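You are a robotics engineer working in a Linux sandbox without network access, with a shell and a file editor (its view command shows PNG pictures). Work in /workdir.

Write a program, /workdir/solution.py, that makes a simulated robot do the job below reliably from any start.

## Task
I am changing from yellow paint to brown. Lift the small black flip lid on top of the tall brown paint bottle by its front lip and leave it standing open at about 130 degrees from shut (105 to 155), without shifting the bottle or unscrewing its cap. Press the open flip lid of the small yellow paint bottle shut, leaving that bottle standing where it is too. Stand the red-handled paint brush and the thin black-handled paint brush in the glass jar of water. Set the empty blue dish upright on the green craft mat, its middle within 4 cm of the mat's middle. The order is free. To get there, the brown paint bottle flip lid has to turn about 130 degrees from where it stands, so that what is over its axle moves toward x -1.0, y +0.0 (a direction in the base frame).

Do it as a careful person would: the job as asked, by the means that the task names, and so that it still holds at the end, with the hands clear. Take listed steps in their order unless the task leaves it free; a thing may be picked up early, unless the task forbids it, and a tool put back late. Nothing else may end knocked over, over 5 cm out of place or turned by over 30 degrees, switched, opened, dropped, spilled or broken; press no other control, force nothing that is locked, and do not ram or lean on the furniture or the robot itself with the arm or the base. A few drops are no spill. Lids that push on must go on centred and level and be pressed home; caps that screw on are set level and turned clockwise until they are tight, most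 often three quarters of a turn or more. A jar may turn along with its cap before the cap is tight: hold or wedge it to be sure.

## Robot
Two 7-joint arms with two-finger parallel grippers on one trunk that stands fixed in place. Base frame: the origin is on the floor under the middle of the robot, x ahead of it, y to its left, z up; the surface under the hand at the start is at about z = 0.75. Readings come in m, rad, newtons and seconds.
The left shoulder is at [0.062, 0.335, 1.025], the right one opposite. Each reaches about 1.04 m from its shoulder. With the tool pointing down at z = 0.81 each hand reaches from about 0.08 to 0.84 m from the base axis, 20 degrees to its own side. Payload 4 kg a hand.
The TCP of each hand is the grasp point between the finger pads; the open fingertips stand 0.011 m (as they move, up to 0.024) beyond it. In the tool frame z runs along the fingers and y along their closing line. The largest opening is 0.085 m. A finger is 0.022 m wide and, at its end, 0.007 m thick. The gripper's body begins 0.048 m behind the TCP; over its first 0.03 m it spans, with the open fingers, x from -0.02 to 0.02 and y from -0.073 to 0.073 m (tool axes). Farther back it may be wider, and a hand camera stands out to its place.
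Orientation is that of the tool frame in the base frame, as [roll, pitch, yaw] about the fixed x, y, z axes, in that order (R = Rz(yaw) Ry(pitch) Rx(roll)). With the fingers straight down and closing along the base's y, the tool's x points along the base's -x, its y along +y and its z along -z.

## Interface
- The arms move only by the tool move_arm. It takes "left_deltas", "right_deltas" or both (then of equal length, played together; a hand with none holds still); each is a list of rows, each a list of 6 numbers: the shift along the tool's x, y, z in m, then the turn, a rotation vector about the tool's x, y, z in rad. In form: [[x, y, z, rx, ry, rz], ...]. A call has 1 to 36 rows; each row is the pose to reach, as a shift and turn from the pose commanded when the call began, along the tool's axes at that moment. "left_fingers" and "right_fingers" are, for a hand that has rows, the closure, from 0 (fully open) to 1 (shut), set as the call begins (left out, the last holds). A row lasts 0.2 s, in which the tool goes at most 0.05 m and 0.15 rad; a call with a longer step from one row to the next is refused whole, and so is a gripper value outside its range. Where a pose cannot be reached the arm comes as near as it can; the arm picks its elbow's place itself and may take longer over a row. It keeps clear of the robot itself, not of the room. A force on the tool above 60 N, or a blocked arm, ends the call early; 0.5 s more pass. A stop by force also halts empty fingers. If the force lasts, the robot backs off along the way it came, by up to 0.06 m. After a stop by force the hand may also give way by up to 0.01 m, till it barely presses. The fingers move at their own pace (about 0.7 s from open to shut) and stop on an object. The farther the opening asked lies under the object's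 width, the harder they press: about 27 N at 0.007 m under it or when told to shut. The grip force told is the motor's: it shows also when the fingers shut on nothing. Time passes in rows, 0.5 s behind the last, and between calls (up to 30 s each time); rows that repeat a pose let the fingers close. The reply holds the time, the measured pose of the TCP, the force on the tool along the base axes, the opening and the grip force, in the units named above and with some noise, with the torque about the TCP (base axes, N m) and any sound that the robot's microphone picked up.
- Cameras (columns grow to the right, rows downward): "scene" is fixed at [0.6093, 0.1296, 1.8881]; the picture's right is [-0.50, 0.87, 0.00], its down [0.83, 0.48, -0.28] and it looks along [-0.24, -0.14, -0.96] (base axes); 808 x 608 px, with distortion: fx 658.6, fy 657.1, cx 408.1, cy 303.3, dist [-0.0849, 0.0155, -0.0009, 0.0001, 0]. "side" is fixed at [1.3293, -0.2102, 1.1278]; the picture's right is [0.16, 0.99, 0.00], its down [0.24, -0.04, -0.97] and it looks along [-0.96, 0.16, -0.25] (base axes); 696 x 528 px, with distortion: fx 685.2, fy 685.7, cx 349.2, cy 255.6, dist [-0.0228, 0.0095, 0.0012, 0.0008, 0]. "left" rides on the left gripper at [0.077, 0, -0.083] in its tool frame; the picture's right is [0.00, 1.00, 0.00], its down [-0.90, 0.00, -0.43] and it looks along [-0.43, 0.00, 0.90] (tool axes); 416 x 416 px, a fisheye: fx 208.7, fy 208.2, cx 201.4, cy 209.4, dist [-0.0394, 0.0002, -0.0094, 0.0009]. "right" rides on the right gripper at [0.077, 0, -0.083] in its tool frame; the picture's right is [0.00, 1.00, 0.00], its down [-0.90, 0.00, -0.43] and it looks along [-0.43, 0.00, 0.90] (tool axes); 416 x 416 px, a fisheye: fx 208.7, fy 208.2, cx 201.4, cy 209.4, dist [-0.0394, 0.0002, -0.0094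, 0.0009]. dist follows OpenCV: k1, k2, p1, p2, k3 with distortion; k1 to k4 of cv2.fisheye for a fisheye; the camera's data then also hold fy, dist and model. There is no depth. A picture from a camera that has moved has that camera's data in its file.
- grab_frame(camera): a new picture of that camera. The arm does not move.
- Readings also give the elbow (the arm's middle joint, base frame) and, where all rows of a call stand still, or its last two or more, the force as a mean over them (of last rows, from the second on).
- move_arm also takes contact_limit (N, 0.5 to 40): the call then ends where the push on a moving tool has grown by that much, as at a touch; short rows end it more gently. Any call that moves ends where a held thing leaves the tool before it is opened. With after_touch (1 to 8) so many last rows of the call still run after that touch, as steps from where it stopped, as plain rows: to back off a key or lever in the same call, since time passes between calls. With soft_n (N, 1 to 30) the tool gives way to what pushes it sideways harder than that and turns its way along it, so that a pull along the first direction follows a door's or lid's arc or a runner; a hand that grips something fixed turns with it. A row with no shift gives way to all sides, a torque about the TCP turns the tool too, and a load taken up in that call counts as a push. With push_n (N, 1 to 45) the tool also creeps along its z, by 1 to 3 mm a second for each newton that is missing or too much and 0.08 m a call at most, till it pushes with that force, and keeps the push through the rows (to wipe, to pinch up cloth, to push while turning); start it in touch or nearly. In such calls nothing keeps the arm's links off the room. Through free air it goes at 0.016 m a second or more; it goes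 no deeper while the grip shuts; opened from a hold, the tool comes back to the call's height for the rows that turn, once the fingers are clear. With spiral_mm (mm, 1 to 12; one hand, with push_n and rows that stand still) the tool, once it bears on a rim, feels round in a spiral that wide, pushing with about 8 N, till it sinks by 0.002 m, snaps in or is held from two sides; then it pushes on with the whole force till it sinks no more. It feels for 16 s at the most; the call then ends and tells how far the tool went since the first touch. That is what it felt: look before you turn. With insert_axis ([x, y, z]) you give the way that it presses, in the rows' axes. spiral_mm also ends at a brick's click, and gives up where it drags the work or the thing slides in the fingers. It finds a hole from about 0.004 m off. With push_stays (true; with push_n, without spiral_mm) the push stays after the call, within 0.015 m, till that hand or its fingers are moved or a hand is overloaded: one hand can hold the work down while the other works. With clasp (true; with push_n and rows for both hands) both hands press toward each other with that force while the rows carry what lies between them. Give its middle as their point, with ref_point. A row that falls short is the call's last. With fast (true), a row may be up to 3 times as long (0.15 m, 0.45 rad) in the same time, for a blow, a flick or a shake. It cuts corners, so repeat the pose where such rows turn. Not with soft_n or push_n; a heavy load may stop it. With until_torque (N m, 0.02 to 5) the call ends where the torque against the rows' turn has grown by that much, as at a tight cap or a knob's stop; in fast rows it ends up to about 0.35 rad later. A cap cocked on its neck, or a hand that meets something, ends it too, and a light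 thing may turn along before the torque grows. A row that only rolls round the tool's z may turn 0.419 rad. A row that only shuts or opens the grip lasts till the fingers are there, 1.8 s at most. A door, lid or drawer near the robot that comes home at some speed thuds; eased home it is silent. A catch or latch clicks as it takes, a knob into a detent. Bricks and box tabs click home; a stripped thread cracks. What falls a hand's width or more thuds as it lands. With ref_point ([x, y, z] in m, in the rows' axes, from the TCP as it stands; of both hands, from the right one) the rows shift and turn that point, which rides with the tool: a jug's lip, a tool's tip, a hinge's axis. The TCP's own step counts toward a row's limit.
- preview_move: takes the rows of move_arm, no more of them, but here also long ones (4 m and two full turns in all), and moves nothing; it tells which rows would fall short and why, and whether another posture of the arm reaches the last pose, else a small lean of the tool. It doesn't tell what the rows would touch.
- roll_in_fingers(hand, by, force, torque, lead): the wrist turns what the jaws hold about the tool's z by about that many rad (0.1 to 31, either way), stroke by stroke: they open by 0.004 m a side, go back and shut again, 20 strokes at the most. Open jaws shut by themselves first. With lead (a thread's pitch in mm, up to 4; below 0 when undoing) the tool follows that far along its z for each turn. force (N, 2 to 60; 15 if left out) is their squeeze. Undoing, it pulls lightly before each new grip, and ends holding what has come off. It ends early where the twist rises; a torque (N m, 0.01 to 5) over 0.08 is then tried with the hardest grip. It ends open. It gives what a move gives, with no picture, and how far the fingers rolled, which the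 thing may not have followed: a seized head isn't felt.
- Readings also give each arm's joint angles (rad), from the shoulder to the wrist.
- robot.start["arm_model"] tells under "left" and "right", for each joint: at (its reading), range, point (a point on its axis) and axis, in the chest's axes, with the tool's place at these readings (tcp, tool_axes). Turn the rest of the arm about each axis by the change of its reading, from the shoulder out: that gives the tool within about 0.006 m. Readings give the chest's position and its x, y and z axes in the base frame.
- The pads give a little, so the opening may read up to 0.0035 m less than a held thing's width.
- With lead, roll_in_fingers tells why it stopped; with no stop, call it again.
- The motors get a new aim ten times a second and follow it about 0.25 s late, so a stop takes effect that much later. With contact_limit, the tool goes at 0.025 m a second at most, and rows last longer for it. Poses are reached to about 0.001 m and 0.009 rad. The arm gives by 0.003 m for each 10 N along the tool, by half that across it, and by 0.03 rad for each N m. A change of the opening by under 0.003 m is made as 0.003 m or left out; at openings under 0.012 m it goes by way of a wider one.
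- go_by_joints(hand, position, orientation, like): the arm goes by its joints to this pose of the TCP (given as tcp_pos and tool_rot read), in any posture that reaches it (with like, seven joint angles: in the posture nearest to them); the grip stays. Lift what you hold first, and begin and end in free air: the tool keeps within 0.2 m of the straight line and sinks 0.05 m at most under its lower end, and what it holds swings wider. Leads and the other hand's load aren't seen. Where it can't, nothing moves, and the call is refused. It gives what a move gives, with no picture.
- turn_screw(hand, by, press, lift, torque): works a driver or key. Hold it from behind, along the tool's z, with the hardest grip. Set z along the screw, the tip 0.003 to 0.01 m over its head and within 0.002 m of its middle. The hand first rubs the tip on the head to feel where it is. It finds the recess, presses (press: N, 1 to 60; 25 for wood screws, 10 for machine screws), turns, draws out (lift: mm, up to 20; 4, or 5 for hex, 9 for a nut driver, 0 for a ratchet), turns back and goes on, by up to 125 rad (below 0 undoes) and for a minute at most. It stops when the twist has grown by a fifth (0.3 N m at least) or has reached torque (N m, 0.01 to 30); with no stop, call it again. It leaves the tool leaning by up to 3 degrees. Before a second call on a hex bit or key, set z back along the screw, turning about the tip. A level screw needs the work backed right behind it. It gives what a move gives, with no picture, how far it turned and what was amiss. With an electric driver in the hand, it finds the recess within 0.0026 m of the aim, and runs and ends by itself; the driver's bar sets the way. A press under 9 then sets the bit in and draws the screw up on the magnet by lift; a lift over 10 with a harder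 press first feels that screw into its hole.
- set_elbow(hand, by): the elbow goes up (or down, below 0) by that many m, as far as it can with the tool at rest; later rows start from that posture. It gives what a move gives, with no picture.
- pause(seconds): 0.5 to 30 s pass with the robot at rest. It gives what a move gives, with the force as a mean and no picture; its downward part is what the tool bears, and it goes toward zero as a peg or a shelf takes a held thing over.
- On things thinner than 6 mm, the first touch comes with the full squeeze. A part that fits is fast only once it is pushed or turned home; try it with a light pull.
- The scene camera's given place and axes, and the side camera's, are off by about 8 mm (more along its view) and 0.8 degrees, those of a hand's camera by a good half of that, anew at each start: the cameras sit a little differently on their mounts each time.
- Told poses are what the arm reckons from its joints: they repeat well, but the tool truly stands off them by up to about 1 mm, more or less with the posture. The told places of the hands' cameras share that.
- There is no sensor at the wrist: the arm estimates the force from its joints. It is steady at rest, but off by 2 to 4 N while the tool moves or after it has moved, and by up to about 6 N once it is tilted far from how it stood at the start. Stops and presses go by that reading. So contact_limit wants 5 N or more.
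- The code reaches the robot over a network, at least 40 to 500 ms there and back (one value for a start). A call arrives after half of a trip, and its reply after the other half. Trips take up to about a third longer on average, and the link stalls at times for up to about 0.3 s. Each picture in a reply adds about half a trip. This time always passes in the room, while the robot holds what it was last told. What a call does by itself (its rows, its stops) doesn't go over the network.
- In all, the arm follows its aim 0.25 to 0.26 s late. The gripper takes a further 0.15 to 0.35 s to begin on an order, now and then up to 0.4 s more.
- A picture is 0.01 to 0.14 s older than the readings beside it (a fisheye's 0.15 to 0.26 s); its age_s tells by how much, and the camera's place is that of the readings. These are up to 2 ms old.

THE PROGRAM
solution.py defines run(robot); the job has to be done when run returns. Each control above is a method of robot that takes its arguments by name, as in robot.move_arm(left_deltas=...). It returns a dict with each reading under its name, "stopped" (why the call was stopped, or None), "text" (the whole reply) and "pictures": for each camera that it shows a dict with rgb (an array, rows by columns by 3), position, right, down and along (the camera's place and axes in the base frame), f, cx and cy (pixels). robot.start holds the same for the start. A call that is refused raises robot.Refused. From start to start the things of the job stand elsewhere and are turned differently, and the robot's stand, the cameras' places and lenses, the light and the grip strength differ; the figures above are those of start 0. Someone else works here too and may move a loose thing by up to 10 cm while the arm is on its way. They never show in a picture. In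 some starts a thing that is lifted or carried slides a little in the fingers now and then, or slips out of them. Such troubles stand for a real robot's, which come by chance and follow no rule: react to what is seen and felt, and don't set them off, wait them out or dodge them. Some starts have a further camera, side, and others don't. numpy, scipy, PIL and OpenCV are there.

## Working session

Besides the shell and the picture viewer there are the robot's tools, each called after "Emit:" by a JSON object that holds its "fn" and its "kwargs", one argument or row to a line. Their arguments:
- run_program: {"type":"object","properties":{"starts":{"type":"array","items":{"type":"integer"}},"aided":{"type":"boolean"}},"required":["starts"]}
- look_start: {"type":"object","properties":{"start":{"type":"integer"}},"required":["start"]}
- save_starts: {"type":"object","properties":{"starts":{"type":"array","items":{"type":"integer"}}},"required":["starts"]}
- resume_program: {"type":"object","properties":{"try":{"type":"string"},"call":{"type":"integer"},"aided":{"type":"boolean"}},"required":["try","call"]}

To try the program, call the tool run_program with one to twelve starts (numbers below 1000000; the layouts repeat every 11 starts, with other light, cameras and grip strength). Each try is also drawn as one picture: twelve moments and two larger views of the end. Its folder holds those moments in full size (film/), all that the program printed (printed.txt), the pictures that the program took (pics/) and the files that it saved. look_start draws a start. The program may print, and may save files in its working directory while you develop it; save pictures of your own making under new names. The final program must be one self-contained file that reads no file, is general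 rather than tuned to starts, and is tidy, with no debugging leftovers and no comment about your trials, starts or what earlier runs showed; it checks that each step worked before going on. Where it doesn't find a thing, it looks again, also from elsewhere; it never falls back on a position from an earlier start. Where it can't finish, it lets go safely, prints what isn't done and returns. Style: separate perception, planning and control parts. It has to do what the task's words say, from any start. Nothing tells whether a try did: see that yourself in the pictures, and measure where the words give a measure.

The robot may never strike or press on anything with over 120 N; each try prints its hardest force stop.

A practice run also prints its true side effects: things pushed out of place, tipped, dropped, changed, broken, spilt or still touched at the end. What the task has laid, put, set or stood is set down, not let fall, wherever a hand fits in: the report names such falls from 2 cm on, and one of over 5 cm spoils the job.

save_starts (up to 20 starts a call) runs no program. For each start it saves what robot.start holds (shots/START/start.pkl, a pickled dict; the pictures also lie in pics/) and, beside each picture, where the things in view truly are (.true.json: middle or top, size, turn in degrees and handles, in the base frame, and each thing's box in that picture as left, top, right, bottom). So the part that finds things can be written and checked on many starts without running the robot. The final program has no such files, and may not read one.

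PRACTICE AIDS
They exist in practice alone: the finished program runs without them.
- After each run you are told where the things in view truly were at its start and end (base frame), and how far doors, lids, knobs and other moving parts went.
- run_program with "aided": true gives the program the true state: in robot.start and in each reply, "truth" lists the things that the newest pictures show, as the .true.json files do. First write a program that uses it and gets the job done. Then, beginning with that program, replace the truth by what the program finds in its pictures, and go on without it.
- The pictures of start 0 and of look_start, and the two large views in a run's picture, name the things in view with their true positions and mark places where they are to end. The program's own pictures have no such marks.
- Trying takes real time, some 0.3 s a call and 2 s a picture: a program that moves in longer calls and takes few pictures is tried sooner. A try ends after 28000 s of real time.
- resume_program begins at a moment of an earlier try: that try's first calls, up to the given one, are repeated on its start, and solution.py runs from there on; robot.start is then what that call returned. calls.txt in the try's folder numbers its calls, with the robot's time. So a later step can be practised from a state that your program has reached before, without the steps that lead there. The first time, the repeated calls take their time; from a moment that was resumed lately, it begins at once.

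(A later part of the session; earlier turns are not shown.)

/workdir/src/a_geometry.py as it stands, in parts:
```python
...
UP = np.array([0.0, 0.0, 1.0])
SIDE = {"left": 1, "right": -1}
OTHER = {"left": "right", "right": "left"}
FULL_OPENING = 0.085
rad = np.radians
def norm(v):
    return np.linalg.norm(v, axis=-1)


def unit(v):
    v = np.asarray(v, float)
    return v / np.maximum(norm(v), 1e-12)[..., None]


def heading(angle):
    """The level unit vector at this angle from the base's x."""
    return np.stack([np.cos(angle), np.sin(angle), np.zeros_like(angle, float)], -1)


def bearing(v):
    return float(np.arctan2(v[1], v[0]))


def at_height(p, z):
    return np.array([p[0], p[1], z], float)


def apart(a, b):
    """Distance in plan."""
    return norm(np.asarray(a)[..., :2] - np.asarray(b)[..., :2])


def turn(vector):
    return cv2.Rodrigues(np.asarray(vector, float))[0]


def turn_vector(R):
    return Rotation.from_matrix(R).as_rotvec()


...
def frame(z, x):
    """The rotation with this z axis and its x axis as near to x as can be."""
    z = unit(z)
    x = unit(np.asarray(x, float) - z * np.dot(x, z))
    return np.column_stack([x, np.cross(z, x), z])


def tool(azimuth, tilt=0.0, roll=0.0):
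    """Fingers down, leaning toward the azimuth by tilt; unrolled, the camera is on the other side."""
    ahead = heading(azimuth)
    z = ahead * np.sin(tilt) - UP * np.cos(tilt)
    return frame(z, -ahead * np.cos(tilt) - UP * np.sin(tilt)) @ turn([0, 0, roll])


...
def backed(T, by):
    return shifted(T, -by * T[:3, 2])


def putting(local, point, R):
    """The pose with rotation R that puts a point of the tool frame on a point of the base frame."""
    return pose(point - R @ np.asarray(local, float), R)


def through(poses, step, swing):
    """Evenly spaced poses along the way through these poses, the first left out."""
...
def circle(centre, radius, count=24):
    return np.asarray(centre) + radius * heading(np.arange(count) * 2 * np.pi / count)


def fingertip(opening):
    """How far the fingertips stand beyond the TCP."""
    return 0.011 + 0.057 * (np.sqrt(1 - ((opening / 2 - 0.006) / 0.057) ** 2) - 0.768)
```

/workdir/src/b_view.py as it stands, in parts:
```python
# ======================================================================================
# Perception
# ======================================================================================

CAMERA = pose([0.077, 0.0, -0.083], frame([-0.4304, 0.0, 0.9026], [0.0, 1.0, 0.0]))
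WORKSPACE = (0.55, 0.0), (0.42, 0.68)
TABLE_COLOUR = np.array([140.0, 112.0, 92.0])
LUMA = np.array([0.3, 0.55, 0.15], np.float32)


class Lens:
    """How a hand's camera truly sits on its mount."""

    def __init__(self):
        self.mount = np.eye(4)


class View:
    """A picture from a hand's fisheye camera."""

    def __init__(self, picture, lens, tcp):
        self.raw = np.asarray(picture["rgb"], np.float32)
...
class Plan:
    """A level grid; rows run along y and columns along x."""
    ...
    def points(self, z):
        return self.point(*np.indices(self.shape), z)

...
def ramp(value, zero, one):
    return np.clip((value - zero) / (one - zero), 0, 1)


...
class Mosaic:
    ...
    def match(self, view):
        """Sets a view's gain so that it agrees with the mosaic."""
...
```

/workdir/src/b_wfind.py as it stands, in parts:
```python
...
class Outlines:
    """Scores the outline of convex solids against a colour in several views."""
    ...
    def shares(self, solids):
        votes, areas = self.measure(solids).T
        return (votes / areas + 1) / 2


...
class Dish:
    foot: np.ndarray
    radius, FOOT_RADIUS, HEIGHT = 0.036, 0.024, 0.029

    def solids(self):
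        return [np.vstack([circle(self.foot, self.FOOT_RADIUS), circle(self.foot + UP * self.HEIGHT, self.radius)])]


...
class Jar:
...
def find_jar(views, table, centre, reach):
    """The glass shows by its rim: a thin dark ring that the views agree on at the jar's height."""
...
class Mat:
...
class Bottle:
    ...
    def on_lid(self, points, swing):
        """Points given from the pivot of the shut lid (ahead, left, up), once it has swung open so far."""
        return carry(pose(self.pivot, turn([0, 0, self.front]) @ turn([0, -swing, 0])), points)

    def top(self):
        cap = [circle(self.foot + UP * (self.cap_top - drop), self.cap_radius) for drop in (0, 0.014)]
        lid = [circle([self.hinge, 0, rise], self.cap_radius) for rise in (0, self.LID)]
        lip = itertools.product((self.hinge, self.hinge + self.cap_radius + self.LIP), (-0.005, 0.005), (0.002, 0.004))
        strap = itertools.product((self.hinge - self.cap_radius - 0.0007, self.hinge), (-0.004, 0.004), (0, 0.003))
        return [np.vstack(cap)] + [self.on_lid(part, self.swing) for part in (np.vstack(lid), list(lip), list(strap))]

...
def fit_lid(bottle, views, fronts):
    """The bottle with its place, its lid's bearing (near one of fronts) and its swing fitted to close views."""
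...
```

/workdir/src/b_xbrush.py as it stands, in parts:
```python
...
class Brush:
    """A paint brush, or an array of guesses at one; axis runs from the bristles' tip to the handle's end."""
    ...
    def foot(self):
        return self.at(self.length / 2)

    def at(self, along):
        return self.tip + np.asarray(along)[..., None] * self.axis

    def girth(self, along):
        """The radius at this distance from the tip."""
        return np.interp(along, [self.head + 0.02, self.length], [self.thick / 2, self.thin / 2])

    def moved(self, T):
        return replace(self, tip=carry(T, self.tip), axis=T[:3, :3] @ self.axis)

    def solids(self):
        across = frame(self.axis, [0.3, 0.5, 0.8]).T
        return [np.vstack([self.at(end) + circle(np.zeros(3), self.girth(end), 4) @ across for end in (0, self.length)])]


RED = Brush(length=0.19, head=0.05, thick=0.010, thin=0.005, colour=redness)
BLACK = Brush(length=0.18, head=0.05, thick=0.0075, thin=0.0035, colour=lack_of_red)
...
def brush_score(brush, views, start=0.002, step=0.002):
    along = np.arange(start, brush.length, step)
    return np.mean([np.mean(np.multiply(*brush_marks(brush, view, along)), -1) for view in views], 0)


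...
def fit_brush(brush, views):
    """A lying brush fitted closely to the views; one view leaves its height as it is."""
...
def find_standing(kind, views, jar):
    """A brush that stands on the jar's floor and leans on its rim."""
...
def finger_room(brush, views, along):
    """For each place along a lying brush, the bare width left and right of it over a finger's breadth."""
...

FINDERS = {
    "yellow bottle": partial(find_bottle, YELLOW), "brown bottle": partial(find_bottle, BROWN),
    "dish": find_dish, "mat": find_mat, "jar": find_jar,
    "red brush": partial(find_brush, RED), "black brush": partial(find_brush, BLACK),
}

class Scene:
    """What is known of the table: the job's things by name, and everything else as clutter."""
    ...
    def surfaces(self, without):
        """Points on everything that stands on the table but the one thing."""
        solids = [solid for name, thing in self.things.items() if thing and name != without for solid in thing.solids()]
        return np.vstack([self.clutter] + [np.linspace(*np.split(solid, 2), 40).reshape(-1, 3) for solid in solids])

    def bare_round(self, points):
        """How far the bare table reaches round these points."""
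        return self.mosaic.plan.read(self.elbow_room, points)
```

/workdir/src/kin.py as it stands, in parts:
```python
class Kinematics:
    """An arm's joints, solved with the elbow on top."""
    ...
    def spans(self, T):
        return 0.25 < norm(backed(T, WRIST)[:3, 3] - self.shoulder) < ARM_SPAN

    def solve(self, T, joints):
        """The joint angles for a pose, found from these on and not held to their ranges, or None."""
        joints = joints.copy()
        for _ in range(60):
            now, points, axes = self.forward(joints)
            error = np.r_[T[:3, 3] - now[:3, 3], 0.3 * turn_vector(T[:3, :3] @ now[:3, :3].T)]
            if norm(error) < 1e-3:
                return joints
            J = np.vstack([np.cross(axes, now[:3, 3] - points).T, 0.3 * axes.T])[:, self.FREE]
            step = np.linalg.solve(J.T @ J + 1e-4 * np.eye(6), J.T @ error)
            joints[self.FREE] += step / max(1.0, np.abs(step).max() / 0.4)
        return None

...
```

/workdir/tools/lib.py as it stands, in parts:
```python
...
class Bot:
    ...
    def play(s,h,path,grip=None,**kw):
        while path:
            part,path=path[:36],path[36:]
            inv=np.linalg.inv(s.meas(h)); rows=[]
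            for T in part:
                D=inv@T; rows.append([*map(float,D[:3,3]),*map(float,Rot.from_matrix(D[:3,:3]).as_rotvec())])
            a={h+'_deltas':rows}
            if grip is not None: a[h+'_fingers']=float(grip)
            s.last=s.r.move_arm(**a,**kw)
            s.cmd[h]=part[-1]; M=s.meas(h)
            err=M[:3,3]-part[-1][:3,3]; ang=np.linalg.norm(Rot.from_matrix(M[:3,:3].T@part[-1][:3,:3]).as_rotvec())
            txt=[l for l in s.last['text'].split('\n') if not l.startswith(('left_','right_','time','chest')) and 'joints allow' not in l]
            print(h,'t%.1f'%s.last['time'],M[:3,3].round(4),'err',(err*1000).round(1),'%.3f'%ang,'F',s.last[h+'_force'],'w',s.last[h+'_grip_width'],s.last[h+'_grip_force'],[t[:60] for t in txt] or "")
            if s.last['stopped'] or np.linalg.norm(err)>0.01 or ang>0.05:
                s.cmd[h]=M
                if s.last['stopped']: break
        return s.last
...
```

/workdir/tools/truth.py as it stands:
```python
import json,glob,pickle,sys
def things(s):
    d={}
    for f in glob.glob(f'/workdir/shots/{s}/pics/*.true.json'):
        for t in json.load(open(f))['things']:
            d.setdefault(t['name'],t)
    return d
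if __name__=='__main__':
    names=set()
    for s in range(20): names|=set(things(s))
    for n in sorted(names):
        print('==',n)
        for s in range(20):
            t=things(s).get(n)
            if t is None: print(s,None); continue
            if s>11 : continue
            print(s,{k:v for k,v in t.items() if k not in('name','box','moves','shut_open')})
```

```bash
cd /workdir; python3 - <<'E'
k=open('src/kin.py').read()
head='''# ======================================================================================
# Planning
# ======================================================================================

WRIST = 0.31
ARM_SPAN = 0.728
OVERHEAD = 0.24
FINGER = 0.007
RELEASE = 0.025
HANDLE = np.arange(0.124, 0.1561, 0.004)
NECK = np.arange(0.036, 0.0761, 0.004)

# For the left hand, mirrored for the right: where the camera is, where it looks, the tool's azimuth.
SURVEY = [
    ((0.32, 0.36), (0.50, 0.30), 90), ((0.30, 0.10), (0.45, 0.15), 40), ((0.50, 0.02), (0.52, 0.18), 90),
    ((0.48, 0.24), (0.48, 0.24), 110), ((0.68, 0.14), (0.68, 0.14), 150), ((0.72, 0.36), (0.72, 0.36), 190),
    ((0.52, 0.36), (0.66, 0.30), 240), ((0.50, 0.48), (0.50, 0.32), 130),
]


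'''
k=k.replace('''    def solve(self''','''    def spanned(self, T):
        """The pose, moved toward the shoulder or from it as little as the arm's length needs."""
        inward = unit(at_height(self.shoulder - backed(T, WRIST)[:3, 3], 0))
        options = (shifted(T, inward * by) for by in sorted(np.arange(-25, 50) / 100, key=abs))
        return next(filter(self.spans, options), T)

    def solve(self''')
open('src/c_kin.py','w').write(head+k)
E
rm src/kin.py
cat > src/c_plan.py <<'E'
def hand_spheres(opening):
    """Spheres (x, y, z, radius) in the tool's frame that cover the hand and the wrist."""
    tip, half = fingertip(opening), opening / 2
    finger = [(x, half + 0.003, tip - back, 0.005) for x in (-0.006, 0.006) for back in (0.005, 0.014, 0.023)]
    finger += [(0, half + 0.01, tip - 0.04, 0.013), (0, 0.025 + 0.75 * half, tip - 0.055, 0.016),
               (0, 0.044 + 0.3 * half, -0.062, 0.02), (0, 0.035, -0.08, 0.025), (0.055, 0.025, -0.16, 0.026)]
    body = [(0, 0, -0.075, 0.03), (0, 0, -0.11, 0.04), (-0.04, 0, -0.11, 0.022), (0.05, 0, -0.11, 0.025),
            (0.081, 0, -0.108, 0.025)] + [(0, 0, z, 0.05) for z in np.arange(-0.15, -0.32, -0.04)]
    return np.vstack([finger, np.multiply(finger, [1, -1, 1, 1]), body])


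def laden(opening, load):
    """The hand's spheres with small ones on these points of the tool's frame."""
    return np.vstack([hand_spheres(opening), np.column_stack([load, np.full(len(load), 0.005)])])


def overhead(T, table):
    """The pose, raised till the hand is over everything on the table."""
    spheres = hand_spheres(FULL_OPENING)
    lowest = (carry(T, spheres[:, :3])[:, 2] - spheres[:, 3]).min()
    return shifted(T, UP * max(table + OVERHEAD - lowest, 0))


def parked(hand, table):
    return pose([0.25, SIDE[hand] * 0.62, table + 0.33], tool(SIDE[hand] * rad(170)))


def survey_poses(hand, table, aside=(0, 0, 0)):
    mirror, poses = np.array([1, SIDE[hand], 1]), []
    for eye, target, azimuth in SURVEY:
        eye, target = (at_height(eye, table + 0.36) + aside) * mirror, at_height(target, table) * mirror
        poses.append(putting(CAMERA[:3, 3], eye, frame(target - eye, -heading(SIDE[hand] * rad(azimuth)))))
    return poses


def close_poses(hand, point, height):
    """Four poses from which the camera looks down on a point."""
    s = SIDE[hand]
    eyes = at_height(point, height) + [[0, s * 0.06, 0], [-0.07, -s * 0.05, 0], [0, 0, 0], [0.07, -s * 0.05, 0]]
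    return [putting(CAMERA[:3, 3], eye, tool(s * rad(110))) for eye in eyes]


def swung(A, B, yaw):
    """Poses from A to B that get there by turning this far about the vertical."""
    rest = turn_vector(A[:3, :3].T @ turn(-yaw * UP) @ B[:3, :3])
    return [pose(A[:3, 3] + k * (B[:3, 3] - A[:3, 3]), turn(k * yaw * UP) @ A[:3, :3] @ turn(k * rest))
            for k in np.linspace(0, 1, 2 + int(abs(yaw) / 0.5))]


@dataclass
class Leg:
    """Poses to go through, the spheres that ride with the tool, and the room wanted round them."""
    poses: list
    spheres: np.ndarray
    room: float


@dataclass
class Way:
    """One way for a hand to do something, as legs by name."""
    hand: str
    cost: float
    legs: dict

    def __getitem__(self, name):
        return self.legs[name].poses

    @property
    def poses(self):
        return [T for leg in self.legs.values() for T in leg.poses]

    def resembles(self, other):
        ends = [(self.poses[i], other.poses[i]) for i in (0, -1)]
        return self.hand == other.hand and all(norm(turn_vector(A[:3, :3].T @ B[:3, :3])) < 0.35 for A, B in ends)


def by_cost(cost, *choices):
    """All combinations of the choices as (cost, combination), the cheapest first."""
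    return sorted(((cost(*option), option) for option in itertools.product(*choices)), key=lambda pair: pair[0])


def choose(ways, surfaces, table, kinematics, failed):
    """Of ways in order of cost, the one in reach whose cost and lack of room together are least, or None."""
    tree = cKDTree(surfaces)

    def lack(leg):
        centres = np.array([carry(T, leg.spheres[:, :3]) for T in leg.poses[:1] + through(leg.poses, 0.015, 0.12)])
        radii, distance = leg.spheres[:, 3], tree.query(centres, distance_upper_bound=0.09)[0]
        gap = (np.where(radii > 0.01, np.minimum(distance, centres[..., 2] - table), distance) - radii).min()
        return max(leg.room - gap, 0) + 3 * max(-gap, 0)

    best, least = None, 0.15
    for way in ways:
        if way.cost >= least:
            break
        if not all(map(kinematics[way.hand].spans, way.poses)):
            continue
        total = way.cost + 0.02 * sum(map(way.resembles, failed))
        for leg in way.legs.values():
            total += lack(leg) if total < least else 0
        if total < least and kinematics[way.hand].posture(way.poses, np.zeros(7)):
            best, least = way, total
    return best


def nearer_hand(point):
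    return "left" if point[1] > 0 else "right"


def shutting_ways(bottle):
    """The side of the shut fingers sweeps the lid over from behind; then their tips press it home."""
    ahead, spheres = heading(bottle.front), hand_spheres(0)
    edges = [bottle.on_lid([0.02, 0, bottle.LID], swing) for swing in rad(np.arange(105, 9, -5))]
    lid = bottle.on_lid([[0.027, 0, 0], [0.027, 0, bottle.LID]], max(bottle.swing, rad(105)))
    behind = at_height(lid[1] - ahead * 0.009, min(edges[0][2], lid[:, 2].max() - 0.005))
    home = bottle.foot + ahead * 0.008 + UP * (bottle.cap_top - 0.004)
    choices = by_cost(lambda hand, side, lean: 0.02 * (hand != nearer_hand(home)) + 0.002 * (side != SIDE[hand]) + abs(lean) / 20,
                      SIDE, (1, -1), rad([0, 12, -12]))
    for cost, (hand, side, lean) in choices:
        R = tool(bottle.front + side * np.pi / 2, lean)
        over, start, *sweep, end = (putting([0, 0, fingertip(0)], point - ahead * FINGER, R)
                                    for point in [behind + UP * 0.06, behind, *edges, home])
        yield Way(hand, cost, {"approach": Leg([over, start], spheres, 0.01), "sweep": Leg(sweep, spheres, 0.005),
                               "press": Leg([end], spheres, 0.005)})


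def lifting_ways(bottle, deeper):
    """A level finger slides up the cap's front, takes the lip along and follows the lid round its hinge."""
    ahead, cap, spheres = heading(bottle.front), bottle.cap_radius, hand_spheres(FULL_OPENING)
    swings = rad(np.arange(30, 125, 4.7))
    arc = zip(0.022 * np.cos(swings) - bottle.hinge, 0.022 * np.sin(swings) + 0.0065 * ramp(swings, rad(60), rad(90)))
    bearing_on = cap - 0.0017 - deeper
    edges = {
        "approach": [(cap + 0.012, -0.003, 0.06), (cap + 0.012, -0.003, 0), (cap + 0.006, -0.003, 0)],
        "touch": [(bearing_on, -0.003, 0)],
        "lift": [(bearing_on, 0.006, 0), (cap - 0.004, 0.01, 0), (0.007, 0.011, 0)] + [(x, z, 0) for x, z in arc],
        "leave": [(0, 0.039, 0), (0, 0.05, 0.1)],
    }
    for cost, (hand, side) in by_cost(lambda hand, side: 0.005 * (side != SIDE[hand]), SIDE, (1, -1)):
        R = tool(bottle.front - side * np.pi / 2, np.pi / 2, side * np.pi / 2)
        edge = R.T @ (-ahead * 0.011 - UP * FULL_OPENING / 2) + [0, 0, fingertip(FULL_OPENING) - 0.014]
        yield Way(hand, cost, {name: Leg([backed(putting(edge, bottle.foot + ahead * x + UP * (bottle.cap_top + z), R), back)
                                          for x, z, back in points], spheres, 0.005) for name, points in edges.items()})


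def holding_ways(bottle, lifting):
    """The other hand takes the bottle by its body, from the side across from the lifting hand."""
    hand, across = OTHER[lifting.hand], bearing(-lifting.poses[0][:3, 2])
    choices = by_cost(lambda off, tilt: abs(off + SIDE[lifting.hand] * rad(38)) / 100 + abs(tilt - rad(78)) / 30,
                      rad([0, 19, -19, 38, -38, 55, -55]), rad([78, 66]))
    for cost, (off, tilt) in choices:
        grasp = pose(bottle.foot + UP * (bottle.shoulder - 0.036), tool(across + off, tilt, np.pi))
        yield Way(hand, cost, {"approach": Leg([backed(grasp, 0.08), grasp], hand_spheres(FULL_OPENING), 0.008)})


def dish_ways(dish, goal):
    """The fingers take the dish across its rim and carry it level, as low as is clear."""
    spheres, hold = hand_spheres(FULL_OPENING), UP * (Dish.HEIGHT - 0.001)
    choices = by_cost(lambda hand, tilt, azimuth, roll, twist, rise: tilt / 60 + abs(twist) / 100 + rise / 10,
                      SIDE, rad([0, 15, 30, 40]), rad(np.arange(0, 360, 15)), (0, np.pi), rad([0, 45, -45]), (0.06, 0.1, 0.14, 0.2))
    for cost, (hand, tilt, azimuth, roll, twist, rise) in choices:
        grasp, place = pose(dish.foot + hold, tool(azimuth, tilt, roll)), pose(goal + hold, tool(azimuth + twist, tilt, roll))
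        lifted, over = shifted(grasp, UP * rise), shifted(place, UP * rise)
        load = (circle(-hold, Dish.radius - 0.005, 10) + UP * 0.005) @ grasp[:3, :3]
        yield Way(hand, cost, {
            "approach": Leg([backed(grasp, 0.1), grasp], spheres, 0.008), "lift": Leg([grasp, lifted], spheres, 0.005),
            "carry": Leg([lifted, over], laden(FULL_OPENING, load), 0.025),
            "lower": Leg([over, place], spheres, 0.005), "leave": Leg([place, backed(place, 0.07)], spheres, 0.005),
        })


@dataclass
class Pinch:
    """Where to take a lying brush: how far from its tip, the opening, the offset to its left, and the slack left."""
    along: float
    opening: float
    offset: float
    slack: float


def best_pinch(brush, places, rooms):
    """The place with most slack for the fingers; of equally roomy ones, that nearest the brush's middle."""
    slacks = np.minimum(rooms - FINGER, 0.012)
    best = np.argmax(np.minimum(slacks.min(0), 0.009) - 0.005 * np.abs(places - brush.length / 2))
    faces = brush.girth(places[best]) + np.maximum(slacks[:, best], 0.002) / 2
    faces[faces.argmax()] += max(0.013 - faces.sum(), 0)
    return Pinch(places[best], faces.sum(), (faces[0] - faces[1]) / 2, slacks[:, best].min())


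def brush_frame(brush, fingers):
    return pose(brush.tip, frame(brush.axis, fingers))


def holding(held, brush, fingers):
    """The tool's pose that puts a brush given in the tool's frame on one in the base frame."""
    return brush_frame(brush, fingers) @ np.linalg.inv(brush_frame(held, UP))


def pinched(brush, pinch):
    """The brush in the tool's frame, its longer part on the camera's side."""
    side = 1.0 if pinch.along > brush.length / 2 else -1.0
    return replace(brush, tip=np.array([side * pinch.along, 0, fingertip(0.006) - Brush.LYING]), axis=np.array([-side, 0, 0]))


def pinch_pose(brush, pinch, kinematics):
    """Fingers down beside the brush, leaning about it as little as the arm's length needs."""
    aside = unit(np.cross(UP, brush.axis))
    outward = aside * np.sign(aside @ (brush.foot - kinematics.shoulder))
    for lean in rad([0, 4, 8, 14]):
        T = shifted(holding(pinched(brush, pinch), brush, outward * np.tan(lean) - UP), aside * pinch.offset)
        if kinematics.spans(backed(T, 0.08)):
            break
    return T


def taking_legs(grasp, pinch, lifted):
    return {"approach": Leg([backed(grasp, 0.08), grasp], hand_spheres(pinch.opening)[:, :], -1),
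            "lift": Leg([shifted(grasp, UP * 0.03), lifted], hand_spheres(0.006), 0.005)}


def standing_ways(brush, pinch, jar, kinematics):
    """The brush goes level to over the jar, swings bristles down and goes in, leaning as it will rest."""
    held = pinched(brush, pinch)
    spheres = laden(0.006, held.at(np.arange(0.005, brush.length, 0.012)))
    start = {hand: pinch_pose(brush, pinch, kinematics[hand]) for hand in SIDE}

    def price(hand, yaw, lean, aside, rise):
        return 0.03 * (hand != nearer_hand(jar.foot)) + abs(yaw) / 600 + (rad(22) - lean) / 30 + abs(aside) / 4 + rise / 15

    for cost, (hand, yaw, lean, aside, rise) in by_cost(price, SIDE, rad(np.arange(-270, 271, 15)), rad([22, 15]),
                                                        (0, 0.008, -0.008, 0.013, -0.013), (0, 0.04, 0.08)):
        grasp, ahead = start[hand], heading(bearing(brush.axis) + yaw)
        lifted = kinematics[hand].spanned(pose(at_height(grasp[:3, 3], jar.foot[2] + 0.18 + rise), grasp[:3, :3]))
        level = putting(CAMERA[:3, 3], jar.foot + UP * (0.29 + rise), tool(bearing(ahead)))
        mouth = jar.mouth + np.cross(UP, ahead) * aside
        floor = at_height(mouth, jar.foot[2] + Jar.FLOOR) - ahead * np.sqrt(0.019 ** 2 - aside ** 2)
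        over, entry, end = (holding(held, replace(brush, tip=tip, axis=UP * np.cos(lean) + ahead * np.sin(lean)), ahead)
                            for tip in (mouth + UP * (0.03 + rise), mouth, floor))
        yield Way(hand, cost, taking_legs(grasp, pinch, lifted) | {
            "carry": Leg(swung(lifted, level, yaw), spheres, 0.02), "swing": Leg([level, over], spheres, 0.012),
            "lower": Leg([over, entry, end], spheres, 0.005),
            "leave": Leg([end, backed(end, 0.06)], hand_spheres(RELEASE), 0.012),
        })


def laying_ways(brush, pinch, scene, kinematics):
    """The brush is laid on bare table among the job's things, where its handle can be taken."""
    hand, held = nearer_hand(scene.things["jar"].foot), pinched(brush, pinch)
    spheres = laden(0.006, held.at(np.arange(0.005, brush.length, 0.012)))
    grasp = pinch_pose(brush, pinch, kinematics[hand])
    bounds = cv2.convexHull(np.array([thing.foot[:2] for thing in scene.things.values() if thing], np.float32))
    spots = [spot for spot in Plan(*WORKSPACE, 0.015).points(scene.table + Brush.LYING).reshape(-1, 3)
             if cv2.pointPolygonTest(bounds, spot[:2].tolist(), True) > -0.05 and scene.bare_round(spot[None]) > 0.012]
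    along = np.arange(0, brush.length + 0.001, 0.01)
    wanted = np.where((along > HANDLE[0] - 0.012) | (np.abs(along - pinch.along) < 0.012), 0.026, 0.014)

    def laid(spot, yaw):
        axis = heading(bearing(brush.axis) + yaw)
        return replace(brush, tip=spot - axis * brush.length / 2, axis=axis)

    def price(spot, yaw, rise):
        lack = np.maximum(wanted - scene.bare_round(laid(spot, yaw).at(along)), 0).max()
        return 3 * lack + apart(spot, brush.foot) / 40 + abs(yaw) / 400 + rise / 20

    for cost, (spot, yaw, rise) in by_cost(price, spots, rad(np.arange(-165, 181, 15)), (0.06, 0.14, 0.2)):
        place = holding(held, laid(spot, yaw), -UP)
        lifted, over = kinematics[hand].spanned(shifted(grasp, UP * rise)), shifted(place, UP * rise)
        again = [shifted(place, laid(spot, yaw).axis * (HANDLE[0] - pinch.along) + UP * z) for z in (0.08, 0.01)]
        yield Way(hand, cost, taking_legs(grasp, pinch, lifted) | {
            "carry": Leg(swung(lifted, over, yaw), spheres, 0.02), "lower": Leg([over, shifted(place, UP * 0.01)], spheres, 0.012),
            "leave": Leg([backed(place, 0.06)] + again, hand_spheres(RELEASE), 0.012),
        })


E
cat > src/d_control.py <<'E'
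# ======================================================================================
# Control
# ======================================================================================


class Fault(Exception):
    """Something went other than planned; the step is to be looked at and tried again."""


class Arm:
    """One arm with its hand and camera."""

    def __init__(self, robot, hand, readings):
        self.robot, self.hand, self.readings = robot, hand, readings
        self.kinematics, self.lens = Kinematics(robot.start, hand), Lens()
        self.trail = []
        self.opened = FULL_OPENING

    def read(self, name):
        return np.array(self.readings[f"{self.hand}_{name}"])

    @property
    def pose(self):
        return pose(self.read("tcp_pos"), Rotation.from_euler("xyz", self.read("tool_rot")).as_matrix())

    def call(self, name, **arguments):
        try:
            reply = getattr(self.robot, name)(**arguments)
        except self.robot.Refused as refusal:
            raise Fault(f"{name} was refused: {refusal}") from None
        self.readings.update(reply)
        return reply

    def rows(self, poses):
        steps = np.linalg.inv(self.pose) @ np.array(poses)
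        return {f"{self.hand}_deltas": [np.r_[T[:3, 3], turn_vector(T[:3, :3])].tolist() for T in steps]}

    def is_at(self, T, within=0.008):
        off = np.linalg.inv(self.pose) @ T
        return norm(off[:3, 3]) < within and norm(turn_vector(off[:3, :3])) < 8 * within

    def play(self, poses, step, **options):
        """Goes through the poses; returns why it was stopped, if it was."""
        path = through([self.pose] + poses, step, min(6 * step, 0.12))
        for first in range(0, len(path), 24):
            part = path[first:first + 24]
            reply = self.call("move_arm", **self.rows(part), **options)
            stopped = reply["stopped"]
            if self.trail and stopped and "left the tool" in reply["text"]:
                self.trail = []
                raise Fault("what the hand held has slipped out")
            if self.trail:
                self.trail += [self.pose] if stopped else part
            if stopped:
                return stopped
            if not self.is_at(part[-1]):
                raise Fault("the arm fell short")
        return None

    def move(self, poses, step=0.03, guard=None):
        """A move on which nothing is to be met, or nothing harder than the guard in N."""
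        stopped = self.play(poses, step, **({"contact_limit": guard} if guard else {}))
        if stopped:
            raise Fault(f"the hand was stopped: {stopped}")

    def feel(self, poses, force, step=0.002):
        """A slow move that ends at a touch; returns whether there was one."""
        return bool(self.play(poses, step, contact_limit=force))

    def grip(self, opening):
        """Sets the fingers and returns the opening that they came to."""
        self.call("move_arm", **self.rows([self.pose] * 2), **{f"{self.hand}_fingers": float(1 - opening / FULL_OPENING)})
        return float(self.read("grip_width"))

    def take(self, least, most):
        """Shuts the fingers on a thing of about this width."""
        self.opened = float(self.read("grip_width"))
        width = self.grip(max(least - 0.006, 0))
        if not least < width < most:
            self.grip(self.opened)
            raise Fault(f"the fingers came to {width:.3f} m, which isn't the thing's width")
        self.trail = [self.pose]

    def release(self, opening):
        self.trail = []
        self.grip(opening)

    def look(self):
        self.call("pause", seconds=0.5)
        return View(self.call("grab_frame", camera=self.hand)["pictures"][self.hand], self.lens, self.pose[:3, 3])

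    def reaches(self, poses):
        path = through([self.pose] + poses, 0.1, 0.4)
        path = [path[i] for i in np.unique(np.linspace(0, len(path) - 1, 36).round().astype(int))]
        return "fall short" not in self.call("preview_move", **self.rows(path))["text"]

    def rise(self, table):
        above = overhead(self.pose, table)
        if not self.is_at(above):
            self.move([self.kinematics.spanned(above)])

    def travel(self, poses, table):
        """Goes over everything to the first of the poses, in a posture that suits them all."""
        above = self.kinematics.spanned(overhead(poses[0], table))
        posture = self.kinematics.posture([above] + poses, self.read("joint angles"))
        if posture is None:
            raise Fault("no posture reaches there")
        self.rise(table)
        with warnings.catch_warnings():
            warnings.simplefilter("ignore")
            angles = Rotation.from_matrix(above[:3, :3]).as_euler("xyz")
        self.call("go_by_joints", hand=self.hand, position=above[:3, 3].tolist(), orientation=angles.tolist(),
                  like=posture[0].tolist())
        if not self.is_at(above) or len(poses) > 1 and not self.reaches(poses):
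            raise Fault("the way is out of reach")
        if not self.is_at(poses[0]):
            self.move(poses[:1])

    def put_back(self):
        """Takes what the hand holds back the way it came, and lets go where it was taken."""
        start, trail = self.trail[0], self.trail[1:]
        back = [T for T in reversed(trail) if norm(T[:3, 3] - start[:3, 3]) > 0.025]
        if back:
            self.move(back + [shifted(start, UP * 0.02)])
        if not self.is_at(start, 0.003):
            self.feel([shifted(start, -UP * 0.004)], 6)
        self.release(self.opened)

    def withdraw(self, table):
        """Lets go safely, backs off along the fingers and rises."""
        for action in (lambda: self.trail and self.put_back(),
                       lambda: self.trail and self.feel([shifted(self.pose, -UP * (self.pose[2, 3] - table))], 6, 0.005),
                       lambda: self.trail and self.release(self.opened),
                       lambda: self.is_at(overhead(self.pose, table - 0.05)) or self.move([backed(self.pose, 0.05)]),
                       lambda: self.rise(table)):
            try:
                action()
            except Fault as fault:
                print(f"While withdrawing: {fault}")


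E
cat > src/e_job.py <<'E'
# ======================================================================================
# The job
# ======================================================================================

TABLE = 0.75
ATTEMPTS = 6
ANY_FRONT = rad(np.arange(0, 360, 15))


class Job:
    """Each step has a check, which looks, and an action, which is tried till the check holds."""

    def __init__(self, robot):
        readings = dict(robot.start)
        self.arms = {hand: Arm(robot, hand, readings) for hand in SIDE}
        self.kinematics = {hand: arm.kinematics for hand, arm in self.arms.items()}
        self.scene = None
        self.recent = {}
        self.way, self.failed = None, []
        self.lifts = self.missed_pinches = 0
        self.steps = {
            "shut the yellow bottle's lid": (self.yellow_is_shut, partial(self.shut_lid, "yellow bottle")),
            "set the dish on the mat": (self.dish_is_on_mat, self.move_dish),
            "open the brown bottle's lid": (self.brown_is_open, self.open_brown),
            **{f"stand the {name} in the jar": (partial(self.is_standing, name), partial(self.stand_brush, name))
               for name in ("red brush", "black brush")},
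        }

    @property
    def table(self):
        return self.scene.table if self.scene else TABLE

    # ---- getting about and looking

    def park(self, hand):
        if not self.arms[hand].is_at(parked(hand, self.table), 0.02):
            self.arms[hand].travel([parked(hand, self.table)], self.table)

    def withdraw(self):
        for arm in self.arms.values():
            arm.withdraw(self.table)

    def look(self, arm):
        view = arm.look()
        if self.scene:
            self.scene.mosaic.match(view)
        return view

    def look_from(self, hand, poses):
        """Views from those of the poses that the arm can get to."""
        arm, views = self.arms[hand], []
        self.park(OTHER[hand])
        if arm.read("grip_width") < FULL_OPENING - 0.003:
            arm.grip(FULL_OPENING)
        for T in map(arm.kinematics.spanned, poses):
            try:
                if views and norm(turn_vector(T[:3, :3].T @ arm.pose[:3, :3])) < 0.1:
                    arm.move([T])
                else:
                    arm.travel([T], self.table)
                views.append(self.look(arm))
            except Fault as fault:
                print(f"A view was left out: {fault}")
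        if len(views) < 2:
            raise Fault("the camera can't get there")
        return views

    def survey(self, aside=(0, 0, 0)):
        return [view for hand in SIDE for view in self.look_from(hand, survey_poses(hand, self.table, aside))]

    def find(self, name, near=None):
        """Looks closely where a thing was, then all over the table; keeps what it finds and returns the close views."""
        things, finder = self.scene.things, FINDERS[name]
        if name in self.recent:
            return self.recent[name]
        near = things[name].foot if near is None and things[name] else near
        searches = [(0.03, 0.03, 0), (-0.02, -0.02, -0.03)]
        for _ in range(5):
            thing = None
            if near is not None:
                height = self.table + (0.34 if name in ("jar", "mat") else 0.295)
                views = self.look_from(nearer_hand(near), close_poses(nearer_hand(near), near, height))
                thing = finder(views, self.table, near, 0.2)
                if thing and apart(thing.foot, near) < 0.04:
                    things[name], self.recent[name] = thing, views
                    return views
            if thing is None and not searches:
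                break
            thing = thing or finder(self.survey(searches.pop(0)), self.table, *WORKSPACE)
            near = thing.foot if thing else None
        raise Fault(f"the {name} isn't found")

    def plan(self, ways, without):
        way = choose(ways, self.scene.surfaces(without), self.table, self.kinematics, self.failed)
        if way is None:
            raise Fault(f"there is no clear way to handle the {without}")
        return way

    def begin(self, way, opening=FULL_OPENING):
        """Takes the way's hand to its first pose and returns the arm."""
        arm, self.way = self.arms[way.hand], way
        if abs(arm.read("grip_width") - opening) > 0.003:
            arm.grip(opening)
        arm.travel(way.poses, self.table)
        return arm

    # ---- the lids

    def lid_swing(self, name, fronts):
        views = self.find(name)
        bottle = fit_lid(self.scene.things[name], views, fronts)
        if bottle is None:
            raise Fault(f"the {name}'s lid doesn't show plainly")
        self.scene.things[name] = bottle
        return np.degrees(bottle.swing)

    def confirm_bottle(self, name, arms):
        bottle = self.scene.things[name]
        outlines = Outlines([self.look(arm) for arm in arms], bottle.foot + UP * bottle.cap_top, 0.045, blackness)
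        if outlines.crops and outlines.shares(bottle.top()[:1]).max() < 0.45:
            raise Fault(f"the {name} has moved")

    def yellow_is_shut(self):
        return self.lid_swing("yellow bottle", ANY_FRONT) < 8

    def shut_lid(self, name):
        way = self.plan(shutting_ways(self.scene.things[name]), name)
        self.park(OTHER[way.hand])
        arm = self.begin(way)
        self.confirm_bottle(name, [arm])
        arm.grip(0)
        arm.move(way["approach"][1:], 0.005, guard=8)
        arm.feel(way["sweep"], 10, 0.003)
        for force in (6, 12):
            arm.feel(way["press"], force, 0.001)
            if "click" in arm.readings["text"]:
                break

    def brown_is_open(self):
        return 112 < self.lid_swing("brown bottle", ANY_FRONT) < 148

    def open_brown(self):
        name = "brown bottle"
        bottle = self.scene.things[name]
        if bottle.swing > rad(130):
            return self.shut_lid(name)
        lifting = self.plan(lifting_ways(bottle, deeper=0.0012 * min(self.lifts, 2)), name)
        steadying = self.plan(holding_ways(bottle, lifting), name)
        self.park(lifting.hand)
        holder = self.begin(steadying)
        opener = self.begin(lifting)
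        self.confirm_bottle(name, [holder, opener])
        holder.move(steadying["approach"][1:], 0.005, guard=8)
        holder.grip(2 * bottle.radius + 0.004)
        holder.take(2 * bottle.radius - 0.007, 2 * bottle.radius + 0.004)
        try:
            self.lifts += 1
            opener.move(lifting["approach"][1:], 0.005, guard=8)
            opener.feel(lifting["touch"], 8, 0.001)
            opener.move(lifting["lift"], 0.002, guard=30)
            opener.move(lifting["leave"], 0.01)
        finally:
            opener.withdraw(self.table)
        holder.release(FULL_OPENING)
        holder.move(steadying["approach"][:1], 0.01)

    # ---- the dish

    def dish_is_on_mat(self):
        self.find("mat")
        self.find("dish")
        return apart(self.scene.things["dish"].foot, self.scene.things["mat"].foot) < 0.025

    def move_dish(self):
        dish, mat = self.scene.things["dish"], self.scene.things["mat"]
        way = self.plan(dish_ways(dish, mat.foot + UP * Mat.HEIGHT), "dish")
        self.park(OTHER[way.hand])
        arm = self.begin(way)
        outlines = Outlines([self.look(arm)], dish.foot + UP * 0.02, 0.06, blueness)
        if outlines.crops and outlines.shares(dish.solids())[0] < 0.7:
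            raise Fault("the dish has moved")
        arm.move(way["approach"][1:], 0.005, guard=7)
        arm.take(2 * Dish.radius - 0.006, 2 * Dish.radius + 0.004)
        place = way["lower"][-1]
        self.carry("dish", arm, way["lift"][1:] + way["carry"][1:] + [shifted(place, UP * 0.025)])
        if not arm.feel([shifted(place, -UP * 0.008)], 5):
            raise Fault("the dish met no mat")
        arm.release(FULL_OPENING)
        self.scene.things["dish"] = Dish(mat.foot)

    def carry(self, name, arm, poses, step=0.025):
        """Moves with a thing in the hand; if it slips out, it is looked for under the hand."""
        try:
            arm.move(poses, step)
        finally:
            if not arm.trail:
                thing = self.scene.things[name]
                self.scene.things[name] = thing.shifted(at_height(arm.pose[:3, 3] - thing.foot, 0))

    # ---- the brushes

    def is_standing(self, name):
        views = self.find("jar")
        brush = find_standing(BRUSHES[name], views, self.scene.things["jar"])
        if brush:
            self.scene.things[name] = brush
        return brush is not None

    def stand_brush(self, name):
        views, brush = self.find(name), self.scene.things[name]
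        pinch = best_pinch(brush, HANDLE, finger_room(brush, views, HANDLE))
        if pinch.slack < 0.0035 + 0.002 * self.missed_pinches:
            at_neck = best_pinch(brush, NECK, finger_room(brush, views, NECK))
            if at_neck.slack > pinch.slack:
                return self.lay_clear(name, at_neck)
        jar = self.scene.things["jar"]
        way = self.plan(standing_ways(brush, pinch, jar, self.kinematics), name)
        arm, held = self.take_brush(name, way, pinch)
        self.carry(name, arm, way["lift"] + way["carry"][1:])
        seen = find_jar([self.look(arm)], self.table, jar.foot, 0.12)
        if seen and apart(seen.foot, jar.foot) > 0.008:
            raise Fault("the jar has moved")
        self.carry(name, arm, way["swing"][1:])
        self.look(arm)
        over, entry, end = (T @ brush_frame(pinched(brush, pinch), UP) @ np.linalg.inv(brush_frame(held, UP)) for T in way["lower"])
        arm.feel([over, entry, shifted(end, -UP * 0.006)], 5, 0.004)
        if arm.pose[2, 3] > end[2, 3] + 0.025:
            raise Fault("the brush met something on its way into the jar")
        arm.release(RELEASE)

    def take_brush(self, name, way, pinch):
        """Takes a lying brush; returns the arm and the brush in the tool's frame."""
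        self.park(OTHER[way.hand])
        arm = self.begin(way)
        view = self.look(arm)
        brush = fit_brush(self.scene.things[name], [view])
        if brush_score(brush, [view]) < 0.3:
            raise Fault(f"the {name} has moved")
        places = np.array([pinch.along])
        pinch = best_pinch(brush, places, finger_room(brush, [view], places))
        grasp = pinch_pose(brush, pinch, arm.kinematics)
        arm.grip(pinch.opening)
        arm.move([backed(grasp, 0.025)], 0.015)
        arm.feel([backed(grasp, -0.007)], 5)
        held = brush.moved(np.linalg.inv(arm.pose))
        if held.at(pinch.along)[2] > fingertip(pinch.opening) - 0.0015:
            self.missed_pinches += 1
            raise Fault("a finger came down on something")
        arm.take(0.002, 0.013)
        return arm, replace(held, tip=held.tip * [1, 0, 1], axis=unit(held.axis * [1, 0, 1]))

    def lay_clear(self, name, pinch):
        """Takes a brush whose handle is hemmed in by its neck, and lays it where the handle is free."""
        way = self.plan(laying_ways(self.scene.things[name], pinch, self.scene, self.kinematics), name)
        arm, held = self.take_brush(name, way, pinch)
        place = way["lower"][-1]
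        self.carry(name, arm, way["lift"] + way["carry"][1:] + [shifted(place, UP * 0.012)])
        if not arm.feel([shifted(place, -UP * 0.018)], 5):
            raise Fault("the brush met no table")
        self.scene.things[name] = held.moved(arm.pose)
        arm.release(0.016)

    # ---- the whole

    def complete(self, step):
        """Tries a step till its check holds; returns whether it does, and whether anything had to be done."""
        check, act = self.steps[step]
        self.failed, self.missed_pinches = [], 0
        for attempt in range(ATTEMPTS + 1):
            self.way = None
            try:
                if check():
                    return True, attempt > 0
                if attempt < ATTEMPTS:
                    act()
            except Fault as fault:
                print(f"Trying to {step}: {fault}")
                self.failed += [self.way] if self.way else []
            self.recent = {}
            self.withdraw()
        return False, True

    def run(self):
        """Goes through the steps, and again till a round finds nothing to do; returns those not done."""
        undone = list(self.steps)
        try:
            self.scene = Scene(self.survey(), self.table)
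            for _ in range(3):
                results = {step: self.complete(step) for step in self.steps}
                undone = [step for step, (done, _) in results.items() if not done]
                if not any(worked for _, worked in results.values()):
                    break
            for hand in SIDE:
                self.park(hand)
        except Fault as fault:
            print(f"Stopped: {fault}")
        finally:
            self.withdraw()
        return undone


def run(robot):
    undone = Job(robot).run()
    print("Not done: " + "; ".join(undone) if undone else "The job is done.")
E
python3 - <<'E'
s=open('/workdir/src/b_xbrush.py').read()
s=s.replace('''    def solids(self):
        across''','''    def shifted(self, by):
        return replace(self, tip=self.tip + by)

    def solids(self):
        across''')
s=s.replace('''FINDERS = {''','''BRUSHES = {"red brush": RED, "black brush": BLACK}
FINDERS = {''').replace('''    "red brush": partial(find_brush, RED), "black brush": partial(find_brush, BLACK),
''','''    **{name: partial(find_brush, kind) for name, kind in BRUSHES.items()},
''')
open('/workdir/src/b_xbrush.py','w').write(s)
s=open('/workdir/src/b_wfind.py').read()
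s=s.replace('''0.036, 0.024, 0.029
''','''0.036, 0.024, 0.029

    def shifted(self, by):
        return Dish(self.foot + by)
''')
open('/workdir/src/b_wfind.py','w').write(s)
E
cat > /tmp/p1.py <<'E'
exec(open('/workdir/tools/dev.py').read())
def desc(w):
    if w is None: return None
    out=[w.hand,'cost %.3f'%w.cost]
    for n,l in w.legs.items():
        T=l.poses[-1]; cen=np.array([carry(P,l.spheres[:,:3]) for P in l.poses[:1]+through(l.poses,0.015,0.12)])
        g=(tree.query(cen)[0]-l.spheres[:,3]).min()
        out.append('%s gap %.3f'%(n,g))
    for T in (w.poses[0],w.poses[-1]):
        out.append('%s z%s x%s'%(T[:3,3].round(2),T[:3,2].round(1),T[:3,0].round(1)))
    return ' | '.join(out)
for run in sys.argv[1:]:
    f=f'/tmp/scene_{run}.pkl'; V,L,tr=load(run); S=[v for v in V if v.tag=='survey']
    if not os.path.exists(f):
        sc=Scene(S,0.75)
        for v in V: sc.mosaic.match(v)
        pickle.dump((sc,V),open(f,'wb'))
    sc,V=pickle.load(open(f,'rb')); S=[v for v in V if v.tag=='survey']
    start=pickle.load(open(f'/workdir/shots/{int(run[9:])%11}/start.pkl','rb')); K={h:Kinematics(start,h) for h in SIDE}; th=sc.things
    def go(label,ways,wo):
        global tree
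        t0=time.time(); P=sc.surfaces(wo); tree=cKDTree(P); w=choose(ways,P,sc.table,K,[]); print(label,'%.0fs'%(time.time()-t0),desc(w)); return w
    th['yellow bottle']=replace(th['yellow bottle'],front=rad(10),swing=rad(100))
    go('yellow',shutting_ways(th['yellow bottle']),'yellow bottle'); th['yellow bottle']=replace(th['yellow bottle'],swing=0)
    go('dish',dish_ways(th['dish'],th['mat'].foot+UP*.002),'dish'); th['dish']=Dish(th['mat'].foot)
    l=go('lift',lifting_ways(th['brown bottle'],0),'brown bottle'); go('hold',holding_ways(th['brown bottle'],l),'brown bottle')
    b=th['red brush']; near=[v for v in S if apart(v.eye,b.foot)<0.2]; p=best_pinch(b,HANDLE,finger_room(b,near,HANDLE)); print(p)
    w=go('red',standing_ways(b,p,th['jar'],K),'red brush'); r=pinched(b,p).moved(w['lower'][-1]); a=heading(bearing(r.axis))
    th['red brush']=replace(r,tip=th['jar'].foot-a*0.025+UP*.007,axis=UP*np.cos(0.5)+a*np.sin(0.5))
    b=th['black brush']; near=[v for v in S if apart(v.eye,b.foot)<0.2]; p=best_pinch(b,NECK,finger_room(b,near,NECK)); print(p)
    w=go('lay',laying_ways(b,p,sc,K),'black brush'); b=th['black brush']=pinched(b,p).moved(shifted(w['lower'][-1],-UP*.01)); print(b.tip,b.axis)
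    go('black',standing_ways(b,Pinch(0.124,0.018,0,0.01),th['jar'],K),'black brush')
E
(python3 /tmp/p1.py 010_start33 > /tmp/o1.txt 2>&1 & python3 /tmp/p1.py 010_start36 > /tmp/o2.txt 2>&1; wait); cat /tmp/o1.txt /tmp/o2.txt
```

```text
yellow 0s right | cost 0.000 | approach gap 0.026 | sweep gap 0.027 | press gap 0.027 | [ 0.38 -0.21  0.95] z[ 0.  0. -1.] x[-0.2  1.   0. ] | [ 0.42 -0.2   0.86] z[ 0.  0. -1.] x[-0.2  1.   0. ]
dish 1s left | cost 0.014 | approach gap 0.005 | lift gap 0.005 | carry gap 0.026 | lower gap 0.026 | leave gap 0.026 | [ 0.49 -0.23  0.88] z[ 0.2 -0.2 -1. ] x[ 0.7 -0.7  0.3] | [0.39 0.31 0.85] z[ 0.2 -0.2 -1. ] x[ 0.7 -0.7  0.3]
lift 0s left | cost 0.000 | approach gap 0.025 | touch gap 0.032 | lift gap 0.039 | leave gap 0.070 | [0.58 0.16 0.94] z[ 0. -1. -0.] x[ 1.  0. -0.] | [0.55 0.2  0.99] z[ 0. -1. -0.] x[ 1.  0. -0.]
hold 0s right | cost 0.000 | approach gap 0.014 | [0.49 0.04 0.86] z[ 0.6  0.8 -0.2] x[0.1 0.2 1. ] | [0.54 0.1  0.84] z[ 0.6  0.8 -0.2] x[0.1 0.2 1. ]
Pinch(along=np.float64(0.15600000000000003), opening=np.float64(0.014916666666666665), offset=np.float64(-0.0017499999999999998), slack=np.float64(0.005))
red 0s right | cost 0.001 | approach gap 0.047 | lift gap 0.056 | carry gap 0.053 | swing gap 0.030 | lower gap 0.012 | leave gap 0.026 | [ 0.56 -0.34  0.86] z[ 0.  0. -1.] x[-0.  1.  0.] | [ 0.43 -0.3   0.93] z[-0.5 -0.8 -0.4] x[ 0.2  0.3 -0.9]
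Pinch(along=np.float64(0.036), opening=np.float64(0.019250000000000038), offset=np.float64(0.00012499999999998103), slack=np.float64(0.011500000000000076))
lay 5s right | cost 0.033 | approach gap 0.064 | lift gap 0.069 | carry gap 0.021 | lower gap 0.015 | leave gap 0.019 | [ 0.68 -0.22  0.86] z[ 0.  0. -1.] x[ 0. -1.  0.] | [ 0.62 -0.03  0.79] z[ 0.  0. -1.] x[ 0.9 -0.5  0. ]
[0.5166 0.0291 0.7552] [ 0.8714 -0.4905  0.    ]
black 14s right | cost 0.007 | approach gap 0.046 | lift gap 0.055 | carry gap 0.042 | swing gap 0.023 | lower gap -0.001 | leave gap 0.005 | [ 0.62 -0.03  0.86] z[ 0.  0. -1.] x[-0.9  0.5  0. ] | [ 0.39 -0.27  0.9 ] z[ 0.3 -0.9 -0.3] x[-0.1  0.2 -1. ]
yellow 0s right | cost 0.000 | approach gap 0.014 | sweep gap 0.016 | press gap 0.025 | [ 0.48 -0.21  0.94] z[ 0.  0. -1.] x[-0.2  1.   0. ] | [ 0.52 -0.2   0.86] z[ 0.  0. -1.] x[-0.2  1.   0. ]
dish 1s right | cost 0.014 | approach gap 0.003 | lift gap 0.003 | carry gap 0.024 | lower gap 0.022 | leave gap 0.022 | [ 0.59 -0.26  0.87] z[ 0.2  0.2 -1. ] x[0.7 0.7 0.3] | [0.49 0.29 0.85] z[ 0.2  0.2 -1. ] x[0.7 0.7 0.3]
lift 0s left | cost 0.000 | approach gap 0.017 | touch gap 0.023 | lift gap 0.030 | leave gap 0.061 | [0.67 0.16 0.94] z[ 0. -1. -0.] x[ 1.  0. -0.] | [0.65 0.2  0.99] z[ 0. -1. -0.] x[ 1.  0. -0.]
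hold 0s right | cost 0.000 | approach gap 0.007 | [0.59 0.04 0.86] z[ 0.6  0.8 -0.2] x[0.1 0.2 1. ] | [0.64 0.1  0.84] z[ 0.6  0.8 -0.2] x[0.1 0.2 1. ]
Pinch(along=np.float64(0.15600000000000003), opening=np.float64(0.014916666666666665), offset=np.float64(-0.0017499999999999998), slack=np.float64(0.005))
red 0s right | cost 0.000 | approach gap 0.015 | lift gap 0.022 | carry gap 0.071 | swing gap 0.030 | lower gap 0.012 | leave gap 0.012 | [ 0.66 -0.34  0.85] z[ 0.  0. -1.] x[-0.  1.  0.] | [ 0.55 -0.3   0.93] z[ 0.  -0.9 -0.4] x[-0.   0.4 -0.9]
Pinch(along=np.float64(0.036), opening=np.float64(0.018500000000000037), offset=np.float64(0.0004999999999999814), slack=np.float64(0.010000000000000075))
lay 7s right | cost 0.017 | approach gap 0.009 | lift gap 0.023 | carry gap 0.027 | lower gap 0.021 | leave gap 0.003 | [ 0.77 -0.22  0.85] z[ 0.1  0.  -1. ] x[ 0. -1.  0.] | [ 0.46 -0.17  0.78] z[ 0.  0. -1.] x[-0.9 -0.5  0. ]
[ 0.5673 -0.104   0.754 ] [-0.8592 -0.5116  0.    ]
black 11s right | cost 0.007 | approach gap 0.001 | lift gap 0.006 | carry gap 0.037 | swing gap 0.050 | lower gap 0.002 | leave gap -0.000 | [ 0.46 -0.17  0.85] z[ 0.  0. -1.] x[0.9 0.5 0. ] | [ 0.54 -0.29  0.9 ] z[-0.2 -0.9 -0.4] x[ 0.1  0.4 -0.9]
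```

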